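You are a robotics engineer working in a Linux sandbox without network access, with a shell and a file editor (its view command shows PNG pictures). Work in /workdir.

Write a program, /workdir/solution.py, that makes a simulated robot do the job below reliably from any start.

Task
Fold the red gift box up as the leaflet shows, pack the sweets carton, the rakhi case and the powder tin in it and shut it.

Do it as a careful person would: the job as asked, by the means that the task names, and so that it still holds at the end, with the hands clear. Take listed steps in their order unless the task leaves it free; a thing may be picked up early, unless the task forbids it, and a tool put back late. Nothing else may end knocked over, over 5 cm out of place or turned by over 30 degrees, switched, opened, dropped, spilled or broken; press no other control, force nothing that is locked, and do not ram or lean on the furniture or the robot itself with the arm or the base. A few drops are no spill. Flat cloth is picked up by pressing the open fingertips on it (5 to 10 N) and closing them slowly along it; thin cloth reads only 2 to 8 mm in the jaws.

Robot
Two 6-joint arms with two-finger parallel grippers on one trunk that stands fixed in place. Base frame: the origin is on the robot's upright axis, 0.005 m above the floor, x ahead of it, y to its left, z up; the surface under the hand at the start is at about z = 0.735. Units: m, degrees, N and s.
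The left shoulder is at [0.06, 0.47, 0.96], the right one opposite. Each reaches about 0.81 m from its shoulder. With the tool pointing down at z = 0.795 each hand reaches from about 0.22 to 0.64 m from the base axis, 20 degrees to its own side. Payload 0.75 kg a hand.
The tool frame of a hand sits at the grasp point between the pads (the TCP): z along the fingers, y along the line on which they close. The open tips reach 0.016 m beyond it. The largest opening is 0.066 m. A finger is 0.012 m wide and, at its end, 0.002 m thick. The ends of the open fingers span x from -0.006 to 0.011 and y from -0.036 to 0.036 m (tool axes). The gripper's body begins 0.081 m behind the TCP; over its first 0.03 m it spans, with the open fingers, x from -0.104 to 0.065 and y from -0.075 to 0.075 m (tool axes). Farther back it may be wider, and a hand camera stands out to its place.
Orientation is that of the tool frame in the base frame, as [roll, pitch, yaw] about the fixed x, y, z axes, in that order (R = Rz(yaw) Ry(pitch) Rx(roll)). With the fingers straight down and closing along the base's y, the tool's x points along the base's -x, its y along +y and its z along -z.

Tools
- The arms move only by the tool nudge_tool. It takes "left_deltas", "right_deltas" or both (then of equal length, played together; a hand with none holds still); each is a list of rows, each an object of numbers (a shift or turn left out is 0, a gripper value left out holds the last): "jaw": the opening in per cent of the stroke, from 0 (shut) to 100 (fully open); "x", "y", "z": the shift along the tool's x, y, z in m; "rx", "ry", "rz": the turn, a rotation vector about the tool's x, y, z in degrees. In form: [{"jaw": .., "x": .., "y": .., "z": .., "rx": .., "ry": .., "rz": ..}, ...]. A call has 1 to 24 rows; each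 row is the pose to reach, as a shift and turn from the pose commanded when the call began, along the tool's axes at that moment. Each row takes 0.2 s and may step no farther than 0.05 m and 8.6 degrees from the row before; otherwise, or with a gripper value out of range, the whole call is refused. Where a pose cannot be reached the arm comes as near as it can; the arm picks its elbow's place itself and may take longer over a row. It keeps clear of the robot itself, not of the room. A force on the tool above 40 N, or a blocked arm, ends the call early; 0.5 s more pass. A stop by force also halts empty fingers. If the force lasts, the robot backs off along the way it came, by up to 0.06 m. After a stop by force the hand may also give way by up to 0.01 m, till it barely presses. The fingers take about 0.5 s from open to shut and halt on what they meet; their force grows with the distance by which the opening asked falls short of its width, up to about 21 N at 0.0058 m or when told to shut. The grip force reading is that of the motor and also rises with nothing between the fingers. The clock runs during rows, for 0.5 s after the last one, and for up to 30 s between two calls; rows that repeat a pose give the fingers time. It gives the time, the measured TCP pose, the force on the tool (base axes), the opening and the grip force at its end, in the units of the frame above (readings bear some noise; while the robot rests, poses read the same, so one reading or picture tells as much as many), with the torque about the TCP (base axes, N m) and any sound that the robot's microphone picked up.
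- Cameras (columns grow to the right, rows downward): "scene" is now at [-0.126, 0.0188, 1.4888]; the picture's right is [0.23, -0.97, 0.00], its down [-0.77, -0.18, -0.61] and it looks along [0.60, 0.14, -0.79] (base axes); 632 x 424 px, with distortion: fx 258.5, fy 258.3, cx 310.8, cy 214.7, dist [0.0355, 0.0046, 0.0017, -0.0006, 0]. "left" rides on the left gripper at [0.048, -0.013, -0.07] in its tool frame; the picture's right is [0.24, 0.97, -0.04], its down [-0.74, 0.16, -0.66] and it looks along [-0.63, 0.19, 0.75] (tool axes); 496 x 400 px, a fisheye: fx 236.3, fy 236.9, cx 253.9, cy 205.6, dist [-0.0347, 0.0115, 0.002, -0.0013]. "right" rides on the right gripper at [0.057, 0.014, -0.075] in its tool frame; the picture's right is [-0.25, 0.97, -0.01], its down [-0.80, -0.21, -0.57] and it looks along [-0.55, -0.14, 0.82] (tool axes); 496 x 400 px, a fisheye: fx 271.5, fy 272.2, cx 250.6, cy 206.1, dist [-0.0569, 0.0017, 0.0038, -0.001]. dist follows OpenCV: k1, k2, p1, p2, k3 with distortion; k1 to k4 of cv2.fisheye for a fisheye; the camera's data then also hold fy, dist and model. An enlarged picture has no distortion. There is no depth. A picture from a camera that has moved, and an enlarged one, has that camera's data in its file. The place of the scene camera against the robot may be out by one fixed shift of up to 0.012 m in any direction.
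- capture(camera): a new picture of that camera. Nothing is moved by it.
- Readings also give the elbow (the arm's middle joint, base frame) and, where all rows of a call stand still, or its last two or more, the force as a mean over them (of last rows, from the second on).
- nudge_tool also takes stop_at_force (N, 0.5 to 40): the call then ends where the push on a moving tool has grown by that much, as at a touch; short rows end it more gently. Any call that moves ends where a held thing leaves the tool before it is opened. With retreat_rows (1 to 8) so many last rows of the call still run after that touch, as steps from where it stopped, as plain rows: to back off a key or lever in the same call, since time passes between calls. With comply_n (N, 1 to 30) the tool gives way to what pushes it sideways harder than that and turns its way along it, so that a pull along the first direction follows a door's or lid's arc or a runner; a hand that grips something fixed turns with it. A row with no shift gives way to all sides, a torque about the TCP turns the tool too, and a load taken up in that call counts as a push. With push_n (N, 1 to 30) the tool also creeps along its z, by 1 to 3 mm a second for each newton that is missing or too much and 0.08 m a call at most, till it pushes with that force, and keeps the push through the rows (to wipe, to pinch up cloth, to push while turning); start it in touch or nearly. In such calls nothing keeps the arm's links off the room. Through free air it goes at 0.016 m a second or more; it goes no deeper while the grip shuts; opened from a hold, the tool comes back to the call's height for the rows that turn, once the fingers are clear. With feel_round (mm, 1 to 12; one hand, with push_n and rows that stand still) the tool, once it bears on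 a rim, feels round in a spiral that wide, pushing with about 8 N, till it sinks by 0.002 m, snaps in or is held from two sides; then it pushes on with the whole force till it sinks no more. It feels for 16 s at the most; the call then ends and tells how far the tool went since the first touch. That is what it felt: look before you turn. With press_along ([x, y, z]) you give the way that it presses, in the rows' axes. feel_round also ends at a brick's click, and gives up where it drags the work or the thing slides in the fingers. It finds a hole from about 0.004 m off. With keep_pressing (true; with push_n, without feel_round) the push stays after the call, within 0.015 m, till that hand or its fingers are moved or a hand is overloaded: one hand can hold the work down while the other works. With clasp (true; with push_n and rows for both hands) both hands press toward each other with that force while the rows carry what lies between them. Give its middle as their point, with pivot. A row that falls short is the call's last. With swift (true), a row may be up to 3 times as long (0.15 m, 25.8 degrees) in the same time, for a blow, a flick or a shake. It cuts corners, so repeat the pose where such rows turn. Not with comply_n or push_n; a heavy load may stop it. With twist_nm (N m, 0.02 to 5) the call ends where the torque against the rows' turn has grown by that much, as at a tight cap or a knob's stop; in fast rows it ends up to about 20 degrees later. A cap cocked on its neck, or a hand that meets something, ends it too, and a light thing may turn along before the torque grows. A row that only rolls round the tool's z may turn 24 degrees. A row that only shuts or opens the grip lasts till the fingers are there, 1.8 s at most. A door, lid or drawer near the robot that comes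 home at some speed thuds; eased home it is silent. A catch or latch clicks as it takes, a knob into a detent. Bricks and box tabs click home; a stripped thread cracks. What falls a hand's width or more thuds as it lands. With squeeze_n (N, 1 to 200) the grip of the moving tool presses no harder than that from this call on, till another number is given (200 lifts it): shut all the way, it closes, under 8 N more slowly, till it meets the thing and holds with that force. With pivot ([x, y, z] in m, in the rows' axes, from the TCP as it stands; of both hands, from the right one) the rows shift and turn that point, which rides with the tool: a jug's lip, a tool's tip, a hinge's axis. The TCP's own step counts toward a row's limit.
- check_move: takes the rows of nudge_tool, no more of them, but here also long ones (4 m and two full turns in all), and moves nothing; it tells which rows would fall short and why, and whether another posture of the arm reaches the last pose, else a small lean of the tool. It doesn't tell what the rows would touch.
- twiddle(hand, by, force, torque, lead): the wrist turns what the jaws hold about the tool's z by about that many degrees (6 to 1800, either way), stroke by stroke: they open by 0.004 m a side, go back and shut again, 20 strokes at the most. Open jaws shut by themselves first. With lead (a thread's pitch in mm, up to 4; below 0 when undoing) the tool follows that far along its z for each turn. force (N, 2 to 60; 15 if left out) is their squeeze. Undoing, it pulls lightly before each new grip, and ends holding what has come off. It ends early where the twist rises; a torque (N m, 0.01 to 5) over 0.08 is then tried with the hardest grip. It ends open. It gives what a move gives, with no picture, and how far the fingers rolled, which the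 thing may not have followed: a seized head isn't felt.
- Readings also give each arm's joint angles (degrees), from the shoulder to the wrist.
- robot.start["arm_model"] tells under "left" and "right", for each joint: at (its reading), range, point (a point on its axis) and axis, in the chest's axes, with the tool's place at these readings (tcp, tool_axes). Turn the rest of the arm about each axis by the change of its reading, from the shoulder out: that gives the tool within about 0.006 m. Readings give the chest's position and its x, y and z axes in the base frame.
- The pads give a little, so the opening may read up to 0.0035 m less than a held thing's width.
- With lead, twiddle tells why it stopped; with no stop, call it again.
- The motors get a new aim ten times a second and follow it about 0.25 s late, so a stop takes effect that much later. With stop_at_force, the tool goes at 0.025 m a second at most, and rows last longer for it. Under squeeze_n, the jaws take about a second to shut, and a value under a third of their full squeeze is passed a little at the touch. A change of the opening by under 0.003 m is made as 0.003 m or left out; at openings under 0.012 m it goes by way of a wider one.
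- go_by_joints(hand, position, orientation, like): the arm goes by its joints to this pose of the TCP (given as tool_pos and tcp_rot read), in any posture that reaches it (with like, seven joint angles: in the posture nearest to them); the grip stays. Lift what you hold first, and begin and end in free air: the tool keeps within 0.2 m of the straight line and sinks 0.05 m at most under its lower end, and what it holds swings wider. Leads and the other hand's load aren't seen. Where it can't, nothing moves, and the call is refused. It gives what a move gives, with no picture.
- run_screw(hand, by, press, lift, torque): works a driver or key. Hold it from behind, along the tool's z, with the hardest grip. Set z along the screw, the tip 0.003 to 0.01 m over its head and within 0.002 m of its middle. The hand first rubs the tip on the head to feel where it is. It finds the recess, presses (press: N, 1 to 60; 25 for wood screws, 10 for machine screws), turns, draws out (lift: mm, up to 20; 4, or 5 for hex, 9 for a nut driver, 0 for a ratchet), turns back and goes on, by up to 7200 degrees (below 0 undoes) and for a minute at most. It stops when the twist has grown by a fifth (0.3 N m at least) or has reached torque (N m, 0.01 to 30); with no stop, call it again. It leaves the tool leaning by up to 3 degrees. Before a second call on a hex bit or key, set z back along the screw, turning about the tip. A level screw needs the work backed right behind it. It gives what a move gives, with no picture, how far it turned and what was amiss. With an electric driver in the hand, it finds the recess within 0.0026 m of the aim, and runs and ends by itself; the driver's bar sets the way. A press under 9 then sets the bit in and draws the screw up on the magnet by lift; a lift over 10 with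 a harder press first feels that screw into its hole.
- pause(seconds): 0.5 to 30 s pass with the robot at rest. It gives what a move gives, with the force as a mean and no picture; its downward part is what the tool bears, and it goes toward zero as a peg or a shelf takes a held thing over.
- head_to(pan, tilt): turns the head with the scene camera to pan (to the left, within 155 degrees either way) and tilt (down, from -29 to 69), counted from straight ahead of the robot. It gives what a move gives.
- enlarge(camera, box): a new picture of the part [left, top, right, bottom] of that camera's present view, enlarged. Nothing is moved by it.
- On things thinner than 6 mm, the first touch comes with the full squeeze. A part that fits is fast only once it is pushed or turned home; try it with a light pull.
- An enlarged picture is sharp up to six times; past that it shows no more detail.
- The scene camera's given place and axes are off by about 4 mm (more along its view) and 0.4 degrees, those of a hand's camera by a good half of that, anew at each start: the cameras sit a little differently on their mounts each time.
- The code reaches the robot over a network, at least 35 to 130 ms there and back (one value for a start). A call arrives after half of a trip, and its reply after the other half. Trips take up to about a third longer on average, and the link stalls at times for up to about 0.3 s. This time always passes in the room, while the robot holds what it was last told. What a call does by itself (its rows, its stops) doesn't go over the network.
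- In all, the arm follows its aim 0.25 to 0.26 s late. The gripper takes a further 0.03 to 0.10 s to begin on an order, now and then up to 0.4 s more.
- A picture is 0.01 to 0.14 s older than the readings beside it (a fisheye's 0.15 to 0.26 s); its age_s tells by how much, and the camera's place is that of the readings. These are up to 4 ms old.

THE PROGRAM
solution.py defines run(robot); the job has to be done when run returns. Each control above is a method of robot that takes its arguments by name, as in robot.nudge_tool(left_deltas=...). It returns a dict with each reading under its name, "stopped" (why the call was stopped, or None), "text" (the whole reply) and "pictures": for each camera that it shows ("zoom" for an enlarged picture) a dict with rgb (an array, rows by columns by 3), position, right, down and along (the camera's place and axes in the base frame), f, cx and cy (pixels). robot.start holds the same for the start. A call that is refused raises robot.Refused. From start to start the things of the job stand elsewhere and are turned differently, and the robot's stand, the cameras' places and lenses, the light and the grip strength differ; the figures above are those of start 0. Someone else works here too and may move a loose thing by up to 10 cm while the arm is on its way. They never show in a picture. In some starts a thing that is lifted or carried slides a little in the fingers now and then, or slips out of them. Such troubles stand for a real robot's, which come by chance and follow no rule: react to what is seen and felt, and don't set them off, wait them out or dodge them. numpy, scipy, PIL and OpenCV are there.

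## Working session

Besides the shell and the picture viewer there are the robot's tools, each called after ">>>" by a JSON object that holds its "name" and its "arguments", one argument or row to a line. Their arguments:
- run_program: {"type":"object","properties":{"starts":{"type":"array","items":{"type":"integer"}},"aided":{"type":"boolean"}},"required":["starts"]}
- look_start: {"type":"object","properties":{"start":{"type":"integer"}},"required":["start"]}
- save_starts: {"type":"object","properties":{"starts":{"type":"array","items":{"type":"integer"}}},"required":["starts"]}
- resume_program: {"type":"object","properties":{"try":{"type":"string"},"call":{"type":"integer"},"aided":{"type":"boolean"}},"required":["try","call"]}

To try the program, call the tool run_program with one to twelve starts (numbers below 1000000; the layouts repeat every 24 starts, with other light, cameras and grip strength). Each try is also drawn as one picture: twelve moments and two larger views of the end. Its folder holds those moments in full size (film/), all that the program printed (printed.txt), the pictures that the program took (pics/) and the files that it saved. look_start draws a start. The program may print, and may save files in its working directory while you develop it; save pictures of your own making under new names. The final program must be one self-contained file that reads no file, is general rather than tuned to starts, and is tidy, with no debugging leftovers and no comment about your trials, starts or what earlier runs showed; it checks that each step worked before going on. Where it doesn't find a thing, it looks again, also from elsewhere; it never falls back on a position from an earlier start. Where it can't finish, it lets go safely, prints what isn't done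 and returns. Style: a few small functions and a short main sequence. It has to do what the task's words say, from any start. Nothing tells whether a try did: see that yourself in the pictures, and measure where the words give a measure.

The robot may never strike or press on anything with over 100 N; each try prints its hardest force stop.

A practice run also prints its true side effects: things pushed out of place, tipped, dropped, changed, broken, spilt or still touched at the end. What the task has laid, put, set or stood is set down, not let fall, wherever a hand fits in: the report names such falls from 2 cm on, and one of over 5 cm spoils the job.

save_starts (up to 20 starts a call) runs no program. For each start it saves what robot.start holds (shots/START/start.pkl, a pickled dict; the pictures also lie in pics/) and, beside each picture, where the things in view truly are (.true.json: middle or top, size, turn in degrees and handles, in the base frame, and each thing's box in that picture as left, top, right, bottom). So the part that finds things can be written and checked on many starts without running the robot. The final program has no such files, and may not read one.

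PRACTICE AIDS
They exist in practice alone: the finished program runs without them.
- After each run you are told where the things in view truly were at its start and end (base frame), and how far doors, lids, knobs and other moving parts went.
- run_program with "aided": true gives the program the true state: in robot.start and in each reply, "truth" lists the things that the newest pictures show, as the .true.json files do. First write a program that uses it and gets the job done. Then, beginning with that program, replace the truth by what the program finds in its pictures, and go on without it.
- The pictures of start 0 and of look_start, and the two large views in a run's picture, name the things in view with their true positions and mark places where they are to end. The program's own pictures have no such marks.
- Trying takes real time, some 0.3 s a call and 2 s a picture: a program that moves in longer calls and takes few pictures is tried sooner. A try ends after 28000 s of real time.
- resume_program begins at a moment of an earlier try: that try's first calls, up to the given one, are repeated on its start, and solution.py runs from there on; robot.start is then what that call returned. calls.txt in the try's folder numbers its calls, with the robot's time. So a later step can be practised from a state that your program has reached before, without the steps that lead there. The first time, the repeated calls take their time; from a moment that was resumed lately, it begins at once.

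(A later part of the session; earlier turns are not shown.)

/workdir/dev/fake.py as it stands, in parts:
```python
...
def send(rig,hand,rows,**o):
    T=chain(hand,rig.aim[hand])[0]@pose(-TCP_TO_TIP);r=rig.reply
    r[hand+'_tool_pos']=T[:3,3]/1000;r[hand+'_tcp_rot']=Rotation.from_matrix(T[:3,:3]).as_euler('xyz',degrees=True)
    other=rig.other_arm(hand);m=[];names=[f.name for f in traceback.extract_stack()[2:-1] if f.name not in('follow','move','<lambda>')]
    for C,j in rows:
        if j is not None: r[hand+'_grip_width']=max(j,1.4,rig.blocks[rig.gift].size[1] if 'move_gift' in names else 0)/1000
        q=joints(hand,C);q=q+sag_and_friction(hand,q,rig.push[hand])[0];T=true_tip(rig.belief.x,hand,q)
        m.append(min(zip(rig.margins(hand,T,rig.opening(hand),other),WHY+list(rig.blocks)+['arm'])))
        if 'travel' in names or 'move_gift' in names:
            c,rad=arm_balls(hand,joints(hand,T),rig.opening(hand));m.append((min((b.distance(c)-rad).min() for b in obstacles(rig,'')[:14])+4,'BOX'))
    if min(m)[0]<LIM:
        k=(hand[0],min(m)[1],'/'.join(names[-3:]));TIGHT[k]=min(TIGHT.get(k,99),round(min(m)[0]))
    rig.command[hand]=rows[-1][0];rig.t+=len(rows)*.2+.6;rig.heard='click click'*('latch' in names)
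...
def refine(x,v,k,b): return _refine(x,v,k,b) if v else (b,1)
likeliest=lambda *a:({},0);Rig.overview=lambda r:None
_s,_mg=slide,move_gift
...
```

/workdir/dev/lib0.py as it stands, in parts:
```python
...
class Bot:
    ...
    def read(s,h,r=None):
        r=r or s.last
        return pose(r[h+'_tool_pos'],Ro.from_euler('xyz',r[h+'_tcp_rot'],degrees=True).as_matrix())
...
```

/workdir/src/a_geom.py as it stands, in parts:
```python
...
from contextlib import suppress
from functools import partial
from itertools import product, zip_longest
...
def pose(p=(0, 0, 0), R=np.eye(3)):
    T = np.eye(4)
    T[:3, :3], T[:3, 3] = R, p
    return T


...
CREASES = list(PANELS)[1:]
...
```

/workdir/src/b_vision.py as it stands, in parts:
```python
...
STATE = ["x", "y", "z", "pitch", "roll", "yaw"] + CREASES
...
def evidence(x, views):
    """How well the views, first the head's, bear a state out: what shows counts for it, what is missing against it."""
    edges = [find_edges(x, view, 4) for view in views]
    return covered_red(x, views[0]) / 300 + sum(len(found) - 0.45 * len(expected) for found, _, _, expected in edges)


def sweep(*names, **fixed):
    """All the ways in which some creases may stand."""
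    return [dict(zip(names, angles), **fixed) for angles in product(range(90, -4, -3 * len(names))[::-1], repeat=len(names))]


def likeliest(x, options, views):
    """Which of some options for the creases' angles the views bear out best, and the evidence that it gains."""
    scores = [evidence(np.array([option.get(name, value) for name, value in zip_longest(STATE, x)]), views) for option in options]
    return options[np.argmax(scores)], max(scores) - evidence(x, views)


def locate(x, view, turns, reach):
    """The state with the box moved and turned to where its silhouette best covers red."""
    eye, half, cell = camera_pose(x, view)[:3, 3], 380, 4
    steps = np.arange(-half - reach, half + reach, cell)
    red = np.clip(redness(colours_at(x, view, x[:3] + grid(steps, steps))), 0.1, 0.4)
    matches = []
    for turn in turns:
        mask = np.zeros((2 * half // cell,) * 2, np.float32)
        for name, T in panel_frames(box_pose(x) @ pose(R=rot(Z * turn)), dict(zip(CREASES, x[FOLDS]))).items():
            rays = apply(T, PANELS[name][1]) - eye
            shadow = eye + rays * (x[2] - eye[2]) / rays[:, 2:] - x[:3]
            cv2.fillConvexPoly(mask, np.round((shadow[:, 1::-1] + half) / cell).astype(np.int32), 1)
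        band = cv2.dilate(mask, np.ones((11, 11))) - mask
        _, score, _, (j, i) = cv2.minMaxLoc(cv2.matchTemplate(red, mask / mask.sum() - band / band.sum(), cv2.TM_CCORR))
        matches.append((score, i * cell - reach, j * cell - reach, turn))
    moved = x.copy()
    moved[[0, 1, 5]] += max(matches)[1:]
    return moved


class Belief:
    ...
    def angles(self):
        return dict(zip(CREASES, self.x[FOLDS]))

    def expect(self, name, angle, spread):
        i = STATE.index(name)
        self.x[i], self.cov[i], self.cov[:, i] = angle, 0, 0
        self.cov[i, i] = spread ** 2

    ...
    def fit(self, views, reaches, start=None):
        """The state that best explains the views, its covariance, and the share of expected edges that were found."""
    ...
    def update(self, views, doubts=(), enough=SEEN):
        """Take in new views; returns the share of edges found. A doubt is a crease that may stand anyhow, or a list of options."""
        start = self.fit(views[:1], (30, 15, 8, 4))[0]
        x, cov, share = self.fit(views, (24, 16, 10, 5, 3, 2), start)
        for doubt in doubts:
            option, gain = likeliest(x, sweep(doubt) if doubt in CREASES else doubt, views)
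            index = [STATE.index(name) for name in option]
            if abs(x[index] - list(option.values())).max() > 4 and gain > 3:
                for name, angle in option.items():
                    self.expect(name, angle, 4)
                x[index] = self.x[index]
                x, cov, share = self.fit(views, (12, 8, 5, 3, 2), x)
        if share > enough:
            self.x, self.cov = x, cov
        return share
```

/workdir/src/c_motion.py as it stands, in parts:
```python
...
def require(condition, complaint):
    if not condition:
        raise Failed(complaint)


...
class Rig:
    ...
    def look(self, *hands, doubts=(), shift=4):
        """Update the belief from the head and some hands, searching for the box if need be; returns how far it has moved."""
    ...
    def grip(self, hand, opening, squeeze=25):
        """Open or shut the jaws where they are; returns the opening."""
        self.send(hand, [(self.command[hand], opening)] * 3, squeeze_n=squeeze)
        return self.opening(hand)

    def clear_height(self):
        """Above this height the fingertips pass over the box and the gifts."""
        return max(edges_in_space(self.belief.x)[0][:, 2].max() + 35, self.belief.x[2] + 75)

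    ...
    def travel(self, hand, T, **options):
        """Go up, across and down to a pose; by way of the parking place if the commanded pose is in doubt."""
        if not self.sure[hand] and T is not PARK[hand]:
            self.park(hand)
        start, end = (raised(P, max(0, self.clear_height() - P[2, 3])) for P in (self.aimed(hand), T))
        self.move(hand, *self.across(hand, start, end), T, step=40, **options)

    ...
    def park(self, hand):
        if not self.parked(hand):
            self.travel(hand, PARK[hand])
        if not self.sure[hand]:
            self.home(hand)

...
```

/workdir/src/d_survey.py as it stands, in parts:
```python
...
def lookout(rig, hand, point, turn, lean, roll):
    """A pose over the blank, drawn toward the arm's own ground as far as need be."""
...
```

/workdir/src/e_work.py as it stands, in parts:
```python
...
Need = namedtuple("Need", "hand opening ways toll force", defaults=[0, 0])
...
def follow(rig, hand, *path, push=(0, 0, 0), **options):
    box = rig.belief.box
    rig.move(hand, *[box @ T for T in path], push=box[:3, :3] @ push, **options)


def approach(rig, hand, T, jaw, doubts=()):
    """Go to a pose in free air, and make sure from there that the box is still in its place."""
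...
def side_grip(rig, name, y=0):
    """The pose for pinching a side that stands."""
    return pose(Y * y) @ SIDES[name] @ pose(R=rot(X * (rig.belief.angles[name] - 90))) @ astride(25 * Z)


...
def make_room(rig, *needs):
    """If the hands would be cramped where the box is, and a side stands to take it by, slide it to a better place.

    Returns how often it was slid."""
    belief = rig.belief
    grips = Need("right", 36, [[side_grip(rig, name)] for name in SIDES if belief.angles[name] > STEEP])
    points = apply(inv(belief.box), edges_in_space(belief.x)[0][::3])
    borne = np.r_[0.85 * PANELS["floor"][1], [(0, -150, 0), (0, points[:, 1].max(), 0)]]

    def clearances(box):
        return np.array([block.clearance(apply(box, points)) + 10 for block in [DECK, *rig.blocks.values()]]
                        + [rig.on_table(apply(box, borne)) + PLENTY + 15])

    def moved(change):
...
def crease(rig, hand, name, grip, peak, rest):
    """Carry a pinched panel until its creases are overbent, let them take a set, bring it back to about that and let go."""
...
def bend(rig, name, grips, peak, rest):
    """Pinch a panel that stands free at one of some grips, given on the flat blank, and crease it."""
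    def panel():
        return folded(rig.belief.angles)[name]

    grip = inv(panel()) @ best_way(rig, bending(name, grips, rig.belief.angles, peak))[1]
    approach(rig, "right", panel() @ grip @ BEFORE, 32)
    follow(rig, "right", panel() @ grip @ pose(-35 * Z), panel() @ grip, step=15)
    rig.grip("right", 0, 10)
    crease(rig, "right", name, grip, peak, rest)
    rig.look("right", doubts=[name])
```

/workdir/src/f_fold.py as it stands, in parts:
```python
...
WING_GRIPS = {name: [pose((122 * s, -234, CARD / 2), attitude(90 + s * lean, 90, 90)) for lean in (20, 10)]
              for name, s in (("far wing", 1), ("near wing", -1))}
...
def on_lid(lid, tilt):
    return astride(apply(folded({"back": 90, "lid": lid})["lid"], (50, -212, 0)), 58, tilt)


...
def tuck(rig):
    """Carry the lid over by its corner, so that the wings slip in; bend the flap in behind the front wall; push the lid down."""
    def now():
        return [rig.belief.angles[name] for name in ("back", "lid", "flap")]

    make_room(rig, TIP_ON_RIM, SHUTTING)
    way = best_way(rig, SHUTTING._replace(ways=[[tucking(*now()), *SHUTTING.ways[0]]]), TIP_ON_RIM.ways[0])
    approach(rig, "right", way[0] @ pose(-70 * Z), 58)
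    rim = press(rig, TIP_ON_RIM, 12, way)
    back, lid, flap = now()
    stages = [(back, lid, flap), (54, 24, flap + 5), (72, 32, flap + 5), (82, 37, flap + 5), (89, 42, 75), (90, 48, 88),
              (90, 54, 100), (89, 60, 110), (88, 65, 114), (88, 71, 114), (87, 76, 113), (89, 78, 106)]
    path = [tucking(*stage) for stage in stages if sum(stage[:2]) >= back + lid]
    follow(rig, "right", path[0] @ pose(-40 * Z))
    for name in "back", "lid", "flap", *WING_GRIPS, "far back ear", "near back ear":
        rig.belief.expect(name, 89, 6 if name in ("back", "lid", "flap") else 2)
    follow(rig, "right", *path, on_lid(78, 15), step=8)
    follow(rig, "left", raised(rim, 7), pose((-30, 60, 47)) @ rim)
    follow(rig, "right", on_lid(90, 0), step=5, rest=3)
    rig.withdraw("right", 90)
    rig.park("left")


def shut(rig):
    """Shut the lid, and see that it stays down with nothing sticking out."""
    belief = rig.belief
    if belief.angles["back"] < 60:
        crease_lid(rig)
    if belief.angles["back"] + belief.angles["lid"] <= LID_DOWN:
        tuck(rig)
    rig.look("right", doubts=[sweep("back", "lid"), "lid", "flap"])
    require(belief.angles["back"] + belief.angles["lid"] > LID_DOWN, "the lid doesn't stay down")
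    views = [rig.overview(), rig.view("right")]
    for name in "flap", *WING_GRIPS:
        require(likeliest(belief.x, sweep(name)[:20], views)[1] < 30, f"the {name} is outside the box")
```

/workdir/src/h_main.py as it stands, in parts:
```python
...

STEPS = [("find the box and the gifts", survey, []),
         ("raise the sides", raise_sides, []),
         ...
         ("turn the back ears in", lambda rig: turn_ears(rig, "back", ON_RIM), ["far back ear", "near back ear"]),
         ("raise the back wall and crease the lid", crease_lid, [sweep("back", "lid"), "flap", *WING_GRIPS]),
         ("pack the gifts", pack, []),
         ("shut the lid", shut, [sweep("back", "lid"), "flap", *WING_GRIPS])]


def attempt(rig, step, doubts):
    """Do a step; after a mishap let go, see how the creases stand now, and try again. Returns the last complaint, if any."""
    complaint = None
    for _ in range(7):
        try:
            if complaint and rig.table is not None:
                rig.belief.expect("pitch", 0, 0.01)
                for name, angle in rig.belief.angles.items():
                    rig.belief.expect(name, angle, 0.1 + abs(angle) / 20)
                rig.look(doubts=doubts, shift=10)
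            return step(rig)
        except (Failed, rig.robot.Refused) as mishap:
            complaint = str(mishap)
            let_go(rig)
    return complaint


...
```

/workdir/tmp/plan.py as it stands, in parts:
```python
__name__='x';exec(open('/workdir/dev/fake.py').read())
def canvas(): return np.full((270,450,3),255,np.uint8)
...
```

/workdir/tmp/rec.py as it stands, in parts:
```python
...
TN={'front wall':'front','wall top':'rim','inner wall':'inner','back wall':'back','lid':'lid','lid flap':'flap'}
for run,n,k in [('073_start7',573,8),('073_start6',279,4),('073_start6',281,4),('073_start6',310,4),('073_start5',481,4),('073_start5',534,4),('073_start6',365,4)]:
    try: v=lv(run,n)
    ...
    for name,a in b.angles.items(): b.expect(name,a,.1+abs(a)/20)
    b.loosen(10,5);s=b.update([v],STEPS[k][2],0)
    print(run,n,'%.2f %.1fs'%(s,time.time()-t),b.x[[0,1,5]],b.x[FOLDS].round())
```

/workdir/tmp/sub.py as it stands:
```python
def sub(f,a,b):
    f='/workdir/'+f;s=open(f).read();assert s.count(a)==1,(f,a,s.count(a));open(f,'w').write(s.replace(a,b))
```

>>> {"name": "resume_program", "arguments": {
  "try": "073_start7",
  "call": 547,
  "aided": true
}}

```text
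start 7: the program ran to its end; ended at 1187 s after 133 calls; force stops 1, the hardest at 45 N; side effects: none; picture: runs/080_start7/film.png
truly, at the start (base frame, m): red gift box middle [0.375, -0.298, 0.74], turned -165.0 degrees; sweets carton middle [0.41, 0.031, 0.757], turned -66.0 degrees; red gift box inside top [0.375, -0.299, 0.741], turned -165.0 degrees; rakhi case middle [0.503, -0.005, 0.757], turned 169.0 degrees; powder tin middle [0.579, -0.024, 0.758], turned 164.0 degrees; red gift box right side middle [0.262, -0.329, 0.74], turned to 0.0 degrees (shut 90.0, open 0.0); red gift box back wall middle [0.401, -0.395, 0.74], turned to -0.0 degrees (shut 90.0, open 0.0); red gift box front wall middle [0.348, -0.201, 0.74], turned to -0.0 degrees (shut 90.0, open 0.0); red gift box right back ear middle [0.288, -0.425, 0.74], turned to 0.0 degrees (shut 90.0, open 0.0); red gift box right front ear middle [0.235, -0.231, 0.74], turned to -0.0 degrees (shut 90.0, open 0.0); red gift box wall top middle [0.341, -0.173, 0.74], turned to -0.0 degrees (shut 90.0, open 0.0); red gift box left side middle [0.488, -0.267, 0.74], turned to -0.0 degrees (shut 90.0, open 0.0); red gift box inner wall middle [0.333, -0.146, 0.74], turned to -0.0 degrees (shut 90.0, open 0.0); red gift box left back ear middle [0.514, -0.364, 0.74], turned to 0.0 degrees (shut 90.0, open 0.0); red gift box left front ear middle [0.461, -0.169, 0.74], turned to -0.0 degrees (shut 90.0, open 0.0); red gift box lid middle [0.427, -0.489, 0.74], turned to 0.0 degrees (shut 90.0, open 0.0)
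truly, at the end (base frame, m): red gift box middle [0.335, -0.264, 0.74], turned -169.0 degrees; sweets carton middle [0.349, -0.296, 0.75], turned 9.0 degrees; red gift box inside top [0.335, -0.265, 0.741], turned -169.0 degrees; rakhi case middle [0.31, -0.235, 0.75], turned -81.0 degrees; powder tin middle [0.375, -0.23, 0.751], turned -143.0 degrees; red gift box left side middle [0.424, -0.246, 0.766], turned to 90.0 degrees (shut 90.0, open 0.0); red gift box left front ear middle [0.382, -0.181, 0.766], turned to 89.6 degrees (shut 90.0, open 0.0); red gift box left back ear middle [0.411, -0.326, 0.766], turned to 83.5 degrees (shut 90.0, open 0.0); red gift box wall top middle [0.321, -0.192, 0.792], turned to 89.3 degrees (shut 90.0, open 0.0); red gift box inner wall middle [0.322, -0.195, 0.767], turned to 90.0 degrees (shut 90.0, open 0.0); red gift box front wall middle [0.321, -0.19, 0.766], turned to 89.5 degrees (shut 90.0, open 0.0); red gift box left lid wing middle [0.451, -0.39, 0.829], turned to 83.3 degrees (shut 90.0, open 0.0); red gift box back wall middle [0.354, -0.361, 0.748], turned to 16.7 degrees (shut 90.0, open 0.0); red gift box right front ear middle [0.26, -0.204, 0.766], turned to 89.6 degrees (shut 90.0, open 0.0); red gift box lid middle [0.365, -0.422, 0.816], turned to 41.8 degrees (shut 90.0, open 0.0); red gift box right back ear middle [0.286, -0.35, 0.766], turned to 83.7 degrees (shut 90.0, open 0.0)
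truly, parts that move: red gift box right side turns from 90 (shut) to 0 (open) degrees: 0 at the start, 0 to 143.8 on the way, 89.2 at the end; red gift box back wall turns from 90 (shut) to 0 (open) degrees: -0 at the start, -2.3 to 90.5 on the way, 16.7 at the end; red gift box front wall turns from 90 (shut) to 0 (open) degrees: -0 at the start, -2.3 to 92.2 on the way, 89.5 at the end; red gift box right back ear turns from 90 (shut) to 0 (open) degrees: 0 at the start, -12.6 to 142 on the way, 83.7 at the end; red gift box right front ear turns from 90 (shut) to 0 (open) degrees: -0 at the start, -12.7 to 143.4 on the way, 89.6 at the end; red gift box wall top turns from 90 (shut) to 0 (open) degrees: -0 at the start, -4.2 to 90.7 on the way, 89.3 at the end; red gift box left side turns from 90 (shut) to 0 (open) degrees: -0 at the start, -0 to 144.5 on the way, 90 at the end; red gift box inner wall turns from 90 (shut) to 0 (open) degrees: -0 at the start, -0 to 124.8 on the way, 90 at the end
```

```bash
cd /workdir && ./lg 080 | cut -c1-150
```

```text
 look 551 0.69 [ 325.5 -275.6 -7.3] (333, -272, 740, -7, 0) front 89/? rim 89/89.3 inner 91/? back 29/31.3 lid 19/15.8 flap 61/59.9 fs 93/90.5 ffe 90/
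 look 555 0.68 [ 325.4 -275.3 -7.2] (333, -272, 740, -7, 0) 
 . r [ 50.1 -239.8 182.2] [ 49.9 -276.8 137.3] w58.2 F0.1 [ 0 -1 3]
 562 {lid 16, flap 60, fwing 84} (333, -272, 740, -7, 0)
 !! 564 stopped in row 24 (right hand) the force on the tool passed its limit at 45 N (the readings are from after the stop); the commanded pose is no
MISHAP stopped in row 24 (right hand) the force on the tool passed its limit at 45 N (the readings are from after the stop); the commanded pose is now
== saved 564 mishap t=982
 look 572 0.64 [ 331.1 -266.9 -2.4] (339, -263, 740, -2, 0) back 48/39.3 lid 0/18.2 flap 87/60.1 fbe 88/86.1 fwing 75/79.4
 slide [ 317. -269.1] 11
 look 575 0.63 [ 330.9 -266.9 -2.4] (339, -263, 740, -2, 0) back 48/39.3 lid 1/18.2 fwing 75/79.4
 grip slide r 0 [90.6 -0.2 25.2] [89.5 -0.2 25.2] w1.1 F21.1 [2 1 6]
 look 582 0.54 [ 312.5 -267.4 10.1] (321, -263, 740, 10, 0) back 47/39.1 lid 1/18.1 fwing 75/79.4
 look 588 0.46 0.48 [ 312.9 -266.7 9.6] (321, -263, 740, 10, 0) back 49/39.1 lid 1/18.1 fwing 75/79.4
 look 598 0.49 0.49 [ 312.8 -266.6 9.8] (321, -263, 741, 10, 1) lid 1/18.1 flap 87/60.1
 grip bend r 0 [ 95.4 -152.3 141.5] [ 95.4 -152.3 141.5] w0.0 F17.3 [0 0 1]
 wait [ 56.1 -166.9 131.3] [ 56.1 -166.9 131.3] w0.0 F16.6 [1 0 4]
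 603 peak {lid 14, fwing 80} (320, -263, 740, 10, 0)
 look 608 0.65 [ 310.9 -266.5 9.5] (320, -263, 740, 10, 0) back 29/? lid 10/14.1 flap 87/58.1 fwing 83/79.6
 look 611 0.6 [ 311. -265.2 9.1] (320, -263, 740, 10, 0) flap 87/58.1
 grip bend r 0 [ 91.2 -180.5 119.3] [ 89.9 -180.4 119.5] w1.3 F10.9 [ 2 -2 3]
 wait [ 54. -194.2 103.9] [ 53.1 -195.5 102.3] w2.2 F10.1 [1 0 2]
 616 peak {lid 10, fwing 152} (319, -262, 740, 10, 0)
 look 621 0.56 [ 310.5 -266.4 9.3] (319, -262, 740, 9, 0) flap 87/12.9 fwing 93/90.3
 slide [ 323.4 -273.1] -10
 look 626 0.58 [ 309. -262.5 9. ] (318, -258, 740, 9, 0) 
 grip slide r 0 [90. -0.7 24. ] [88.9 -0.7 23.9] w1.1 F21.1 [4 2 8]
 look 633 0.58 [ 320.9 -274.5 -9.5] (329, -271, 740, -9, 0) 
 look 637 0.68 [ 321.4 -274.5 -9.6] (329, -271, 740, -9, 0) flap 87/12.9
 look 641 0.59 [ 321.2 -274.7 -9.5] (329, -271, 740, -9, 0) flap 87/12.9
 . r [ 48.9 -247.6 161.2] [ 49. -284.9 116.8] w58.0 F0.1 [ 0 -2 3]
 648 {lid 14, flap 13, fwing 90, nwing 84} (329, -271, 740, -9, 0)
 . r [49.4 66.6 95.6] [50.2 8.3 79.9] w60.4 F5.8 [-2 -1 8]
 652 {lid 73, flap -82, fwing 90, nwing 88} (330, -269, 740, -8, 0)
 . l [-107.6 133.1 98.3] [-107.6 133.1 98.3] w0.0 F15.9 [ 4 -14 -4]
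 654 {back 90, lid 73, flap -82, fwing 90} (331, -269, 740, -9, 0)
 . r [50.2 71. 55.8] [50.4 13. 55.4] w58.0 F0.5 [-8 -6 4]
 656 {back 88, lid 92, flap -82, fwing 90} (331, -269, 740, -9, 0)
 . r [ 49.4 69.6 143.8] [ 49.4 11.7 144. ] w57.9 F0.0 [ 2 2 -5]
 658 {lid 55, flap -39, fwing 90, nwing 87} (329, -273, 740, -9, 0)
 look 662 0.68 [ 320.8 -276.9 -9.6] (329, -273, 740, -9, 0) back 81/82.4 lid 57/55.0 flap 79/-38.8 fwing 89/89.9 nbe 89/?
MISHAP the lid doesnt stay down [shut, require]
== saved 662 mishap t=1156
 look 667 0.77 [ 326. -264.3 -4.4] (334, -260, 740, -4, 0) inner 94/? back 49/48.6 lid 49/49.1 flap -3/-34.2 fwing 93/89.9 nwing 82/84.6
 slide [ 328.9 -268.7] 12
 look 670 0.6 [ 325.7 -264.5 -4.4] (334, -260, 740, -4, 0) inner 94/89.9 flap -3/-34.3
 grip slide r 0 [90.1 1.2 27.6] [88.9 1.2 27.6] w1.2 F21.0 [2 0 8]
 look 679 0.47 0.11 [ 328.9 -268.7 12.3] (335, -264, 740, 11, 0) inner 94/90.0 back 48/16.7 lid 49/41.8 fbe 88/83.5 fwing 93/83.3 nbe 89/83.7
MISHAP the box doesnt look as it should [shut, crease_lid, make_room, slide, slide, look2, look]
== saved 679 mishap t=1186
 680 end {front 90, rim 89, inner 90, back 17, lid 42, fs 90, ffe 90, fbe 84, fwing 83, nfe 90, nbe 84} (335, -264, 740, 11, 0)
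```

```bash
cd /workdir && cat > tmp/e.py <<'EOF'
exec(open('tmp/sub.py').read())
f='src/b_vision.py'
a=open(f).read();i=a.index('def likeliest(');j=a.index('def locate(')
a=a[:i]+'''def with_angles(x, angles):
    return np.array([angles.get(name, value) for name, value in zip_longest(STATE, x)])


def likeliest(x, options, views):
    """Options for some creases' angles, in the order in which the views bear them out."""
    return sorted(options, key=lambda option: -evidence(with_angles(x, option), views))


'''+a[j:]
i=a.index('        for doubt in doubts:');j=a.index('        if share > enough:')
a=a[:i]+'''        for doubt in doubts:
            options = likeliest(x, sweep(doubt) if doubt in CREASES else doubt, views)
            for option in options[:1 + len(options) // 64]:
                if abs(with_angles(x, option) - x).max() > 4:
                    guess = deepcopy(self)
                    for name, angle in option.items():
                        guess.expect(name, angle, 8)
                    fitted = guess.fit(views, (16, 10, 5, 3, 2), with_angles(x, option))
                    if evidence(fitted[0], views) > evidence(x, views) + 3:
                        self.x, self.cov, (x, cov, share) = guess.x, guess.cov, fitted
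'''+a[j:]
open(f,'w').write(a)
sub('src/a_geom.py','from functools','from copy import deepcopy\nfrom functools')
f='src/f_fold.py'
sub(f,'likeliest(belief.x, sweep(name)[:20], views)[1] < 30, f"the {name} is outside the box")','''evidence(outside, views) < evidence(belief.x, views) + 30, f"the {name} is outside the box")''')
sub(f,'''    for name in "flap", *WING_GRIPS:
        require(evidence(outside''','''    for name in "flap", *WING_GRIPS:
        outside = with_angles(belief.x, likeliest(belief.x, sweep(name)[:20], views)[0])
        require(evidence(outside''')
sub(f,'doubts=[sweep("back", "lid"), "lid", "flap"])','doubts=[sweep("back", "lid", flap=60), "lid"])')
sub(f,'''    for name in "back", "lid", "flap", *WING_GRIPS, "far back ear", "near back ear":
        rig.belief.expect(name, 89, 6 if name in ("back", "lid", "flap") else 2)
    follow(rig, "right", *path, on_lid(78, 15), step=8)
''','''    follow(rig, "right", *path, on_lid(78, 15), step=8)
    for name in "back", "lid", "flap", "far back ear", "near back ear":
        rig.belief.expect(name, 89, 2 if "ear" in name else 6)
''')
sub(f,'approach(rig, "right", way[0] @ pose(-70 * Z), 58)','approach(rig, "right", way[0] @ pose(-70 * Z), 58, ["flap"])\n    require(now()[2] > 45, "the flap has opened")')
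f='src/e_work.py'
sub(f,'''    rig.grip("right", 0, 10)
    crease(rig, "right", name, grip, peak, rest)
    rig.look("right", doubts=[name])''','''    require(rig.grip("right", 0, 10) > 0.3, f"the right hand missed the {name}")
    crease(rig, "right", name, grip, peak, rest)
    rig.look("right", doubts=[name, "flap"] if "wing" in name else [name])''')
sub(f,'''    grips = Need("right", 36, [[side_grip(rig, name)] for''','''    clear_of_lid = np.clip(belief.angles["back"] + belief.angles["lid"] - 55, 0, 50)
    grips = Need("right", 36, [[side_grip(rig, name, clear_of_lid)] for''')
f='src/h_main.py'
sub(f,'crease_lid, [sweep("back", "lid"), "flap", *WING_GRIPS])','crease_lid, LID_DOUBTS)')
sub(f,'shut, [sweep("back", "lid"), "flap", *WING_GRIPS])','shut, LID_DOUBTS)')
sub(f,'STEPS = [','LID_DOUBTS = [sweep("back", "lid", flap=0) + sweep("back", "lid", flap=60), "flap", *WING_GRIPS]\nSTEPS = [')
sub(f,'''def attempt(rig''','''def take_stock(rig, doubts):
    """See from the head, and then from a hand as well, where the box is and how its creases stand."""
    rig.belief.expect("pitch", 0, 0.01)
    for name, angle in rig.belief.angles.items():
        rig.belief.expect(name, angle, 0.1 + abs(angle) / 20)
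    rig.look(doubts=doubts[:1], shift=10)
    rig.travel("right", lookout(rig, "right", (0, -50, rig.clear_height() - rig.belief.x[2] + 40), 0, 0, -45), jaw=66, rest=2)
    rig.look("right", doubts=doubts)
    rig.park("right")


def attempt(rig''')
a=open(f).read();i=a.index('                rig.belief.expect("pitch"');j=a.index('            return step(rig)')
a=a[:i]+'                take_stock(rig, doubts)\n'+a[j:];a=a.replace('let go, see how the creases stand now, and try','let go, take stock and try');open(f,'w').write(a)
f='dev/fake.py'
sub(f,'likeliest=lambda *a:({},0)','likeliest=lambda *a:[{}];evidence=lambda *a:0')
sub(f,"max(j,1.4,","max(j,1.4,5*('pinch_inner_wall' in names),")
sub('tmp/rec.py',"[('073_start7',573,8),('073_start6',279,4),","[('073_start7',573,8),('080_start7',572,8),('080_start7',667,8),('080_start7',680,8),")
sub('tmp/rec.py',"STEPS[k][2],0","STEPS[k][2][:1],0")
EOF
python3 tmp/e.py && python3 tmp/rec.py | sed 's/  */ /g'; ./dry "0 5 9" "6 7 11"
```

```text
073_start7 573 0.76 4.3s [ 332.2 -269.8 -2.7] [89. 89. 91. 39. 20. 62. 92. 90. 88. 84. 88. 89. 87. 83.]
080_start7 572 0.82 4.5s [ 331.3 -266.9 -2.4] [89. 89. 91. 39. 19. 62. 91. 90. 88. 84. 88. 89. 88. 83.]
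080_start7 667 0.68 4.1s [ 326.6 -264.5 -4.3] [ 89. 91. 95. 52. 42. -16. 92. 90. 88. 89. 87. 90. 90. 90.]
080_start7 680 0.72 4.2s [ 327.3 -267.9 10.4] [89. 91. 95. 15. 45. 0. 92. 90. 87. 86. 88. 90. 86. 83.]
073_start6 281 0.77 2.1s [ 387.6 -252.2 -5.3] [54. 8. 31. -0. -0. -0. 80. 89. -0. 0. 75. 84. -0. -0.]
073_start6 310 0.79 1.9s [ 387.1 -287.1 -2.4] [54. 4. 39. -0. -0. -0. 82. 87. -0. 0. 78. 84. -0. 0.]
073_start5 481 0.82 1.9s [ 480.3 -226.2 29.3] [52. 2. 42. 0. 0. -0. 84. 89. -0. 0. 84. 88. 0. 0.]
073_start5 534 0.52 1.9s [ 519.5 -249. 37.6] [23. 2. 33. 0. 0. 0. 86. 89. -0. 0. 84. 90. 0. 0.]
073_start6 365 0.84 1.9s [ 369.8 -257.9 -13.5] [95. 90. 90. -0. -0. -0. 92. 91. -0. 0. 87. 90. -0. 0.]
0 [388 -143 10] bring_in_left>[380 -202 2] roll_inner_wall>[392 -206 -10] raise_back>[331 -270 12] (s2) rton:l0[300 -40] (s0) rton:r0 (r2) case:l0[280 -20] (r0) case:r0 (p4) tin:l0[280 20] (p1) tin:r0 tuck>[344 -272 -3] t=865 cpu=16
 r arm turn_ears/bend/crease 0; l BOX turn_ears/park/travel 0
5 [457 -98 20] raise_sides>[438 -139 21] raise_sides>[411 -145 8] bring_in_left>[419 -224 23] roll_inner_wall>[444 -222 -3] (s2) rton:l0[320 -20] (s0) rton:r0 (r2) case:l0[320 -20] (r0) case:r0 (p5) tin:l0[320 0] (p2) tin:r12 t=874 cpu=19
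 r arm turn_ears/bend/crease -7; l q4 lock_front/raise_front/take_inner_wall -9; r q35 crease_lid/bend/crease -2; l BOX crease_lid/park/travel 0
9 [403 -357 -12] raise_sides>[419 -334 -24] bring_in_left>[344 -321 0] roll_inner_wall>[371 -259 -10] raise_back>[364 -278 5] (s4217) (r2) case:r25 (s88) (p3) tin:r12 (s20) rton:l12[440 0] (s17) rton:r12 tuck>[365 -273 0] t=829 cpu=22
 r q4 calibrate/travel -7; r arm turn_ears/bend/crease -1
6 [383 -213 -42] bring_in_left>[392 -216 -10] raise_back>[328 -272 13] (s2714) (r3) case:l12[280 -20] (s2714) (r0) case:r0 (s2738) (p7) tin:l0[280 -40] (s2738) (p5) tin:r12 (s2738) DRAW (s28) rton:l25[280 -40] (s24) rton:r12 tuck>[337 -273 -7] t=844 cpu=18
 r q4 calibrate/travel -9; l BOX turn_ears/park/travel 0
7 [367 -302 15] raise_sides>[376 -256 -11] bring_in_left>[365 -255 0] roll_inner_wall>[373 -257 -9] raise_back>[321 -278 13] (s4) rton:r25[320 -100] (s0) rton:r0 (r1) case:r25 (p8) tin:r40[400 -20] (p1) tin:r0 tuck>[328 -280 -7] t=855 cpu=18
 r q4 calibrate/travel -8; r deck raise_sides/rock_side -5; r arm turn_ears/bend/crease -5
11 [453 -258 -6] bring_in_left>[379 -244 1] roll_inner_wall>[387 -248 -8] raise_back>[378 -266 4] (s4) rton:r25[400 -100] (s0) rton:r0 (r3) case:l12[440 0] (r0) case:r12 (p6) tin:l40[360 -140] (p1) tin:r0 t=875 cpu=18
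 r arm turn_ears/bend/crease -6
```

```bash
cd /workdir && ls && wc -l src/*.py && cat rs
```

```text
dev
dry
lg
ll
lm
mk
old
pics
rs
runs
shots
solution.py
src
start0
tmp
  227 src/a_geom.py
  274 src/b_vision.py
   89 src/b_wares.py
  295 src/c_motion.py
   96 src/d_survey.py
  157 src/e_work.py
  361 src/f_fold.py
  178 src/g_pack.py
   48 src/h_main.py
 1725 total
#!/bin/bash
# rs run state step [laststep] [tries]  |  rs - [laststep] [tries]
if [ "$1" = "-" ]; then l="RESUME,LASTSTEP,TRIES=None,${2:-99},${3:-1}"; else l="RESUME,LASTSTEP,TRIES=('$1',$2,$3),${4:-99},${5:-1}"; fi
sed -i "1s/.*/$l/" dev/e1.py; ./mk dev/e1.py
```

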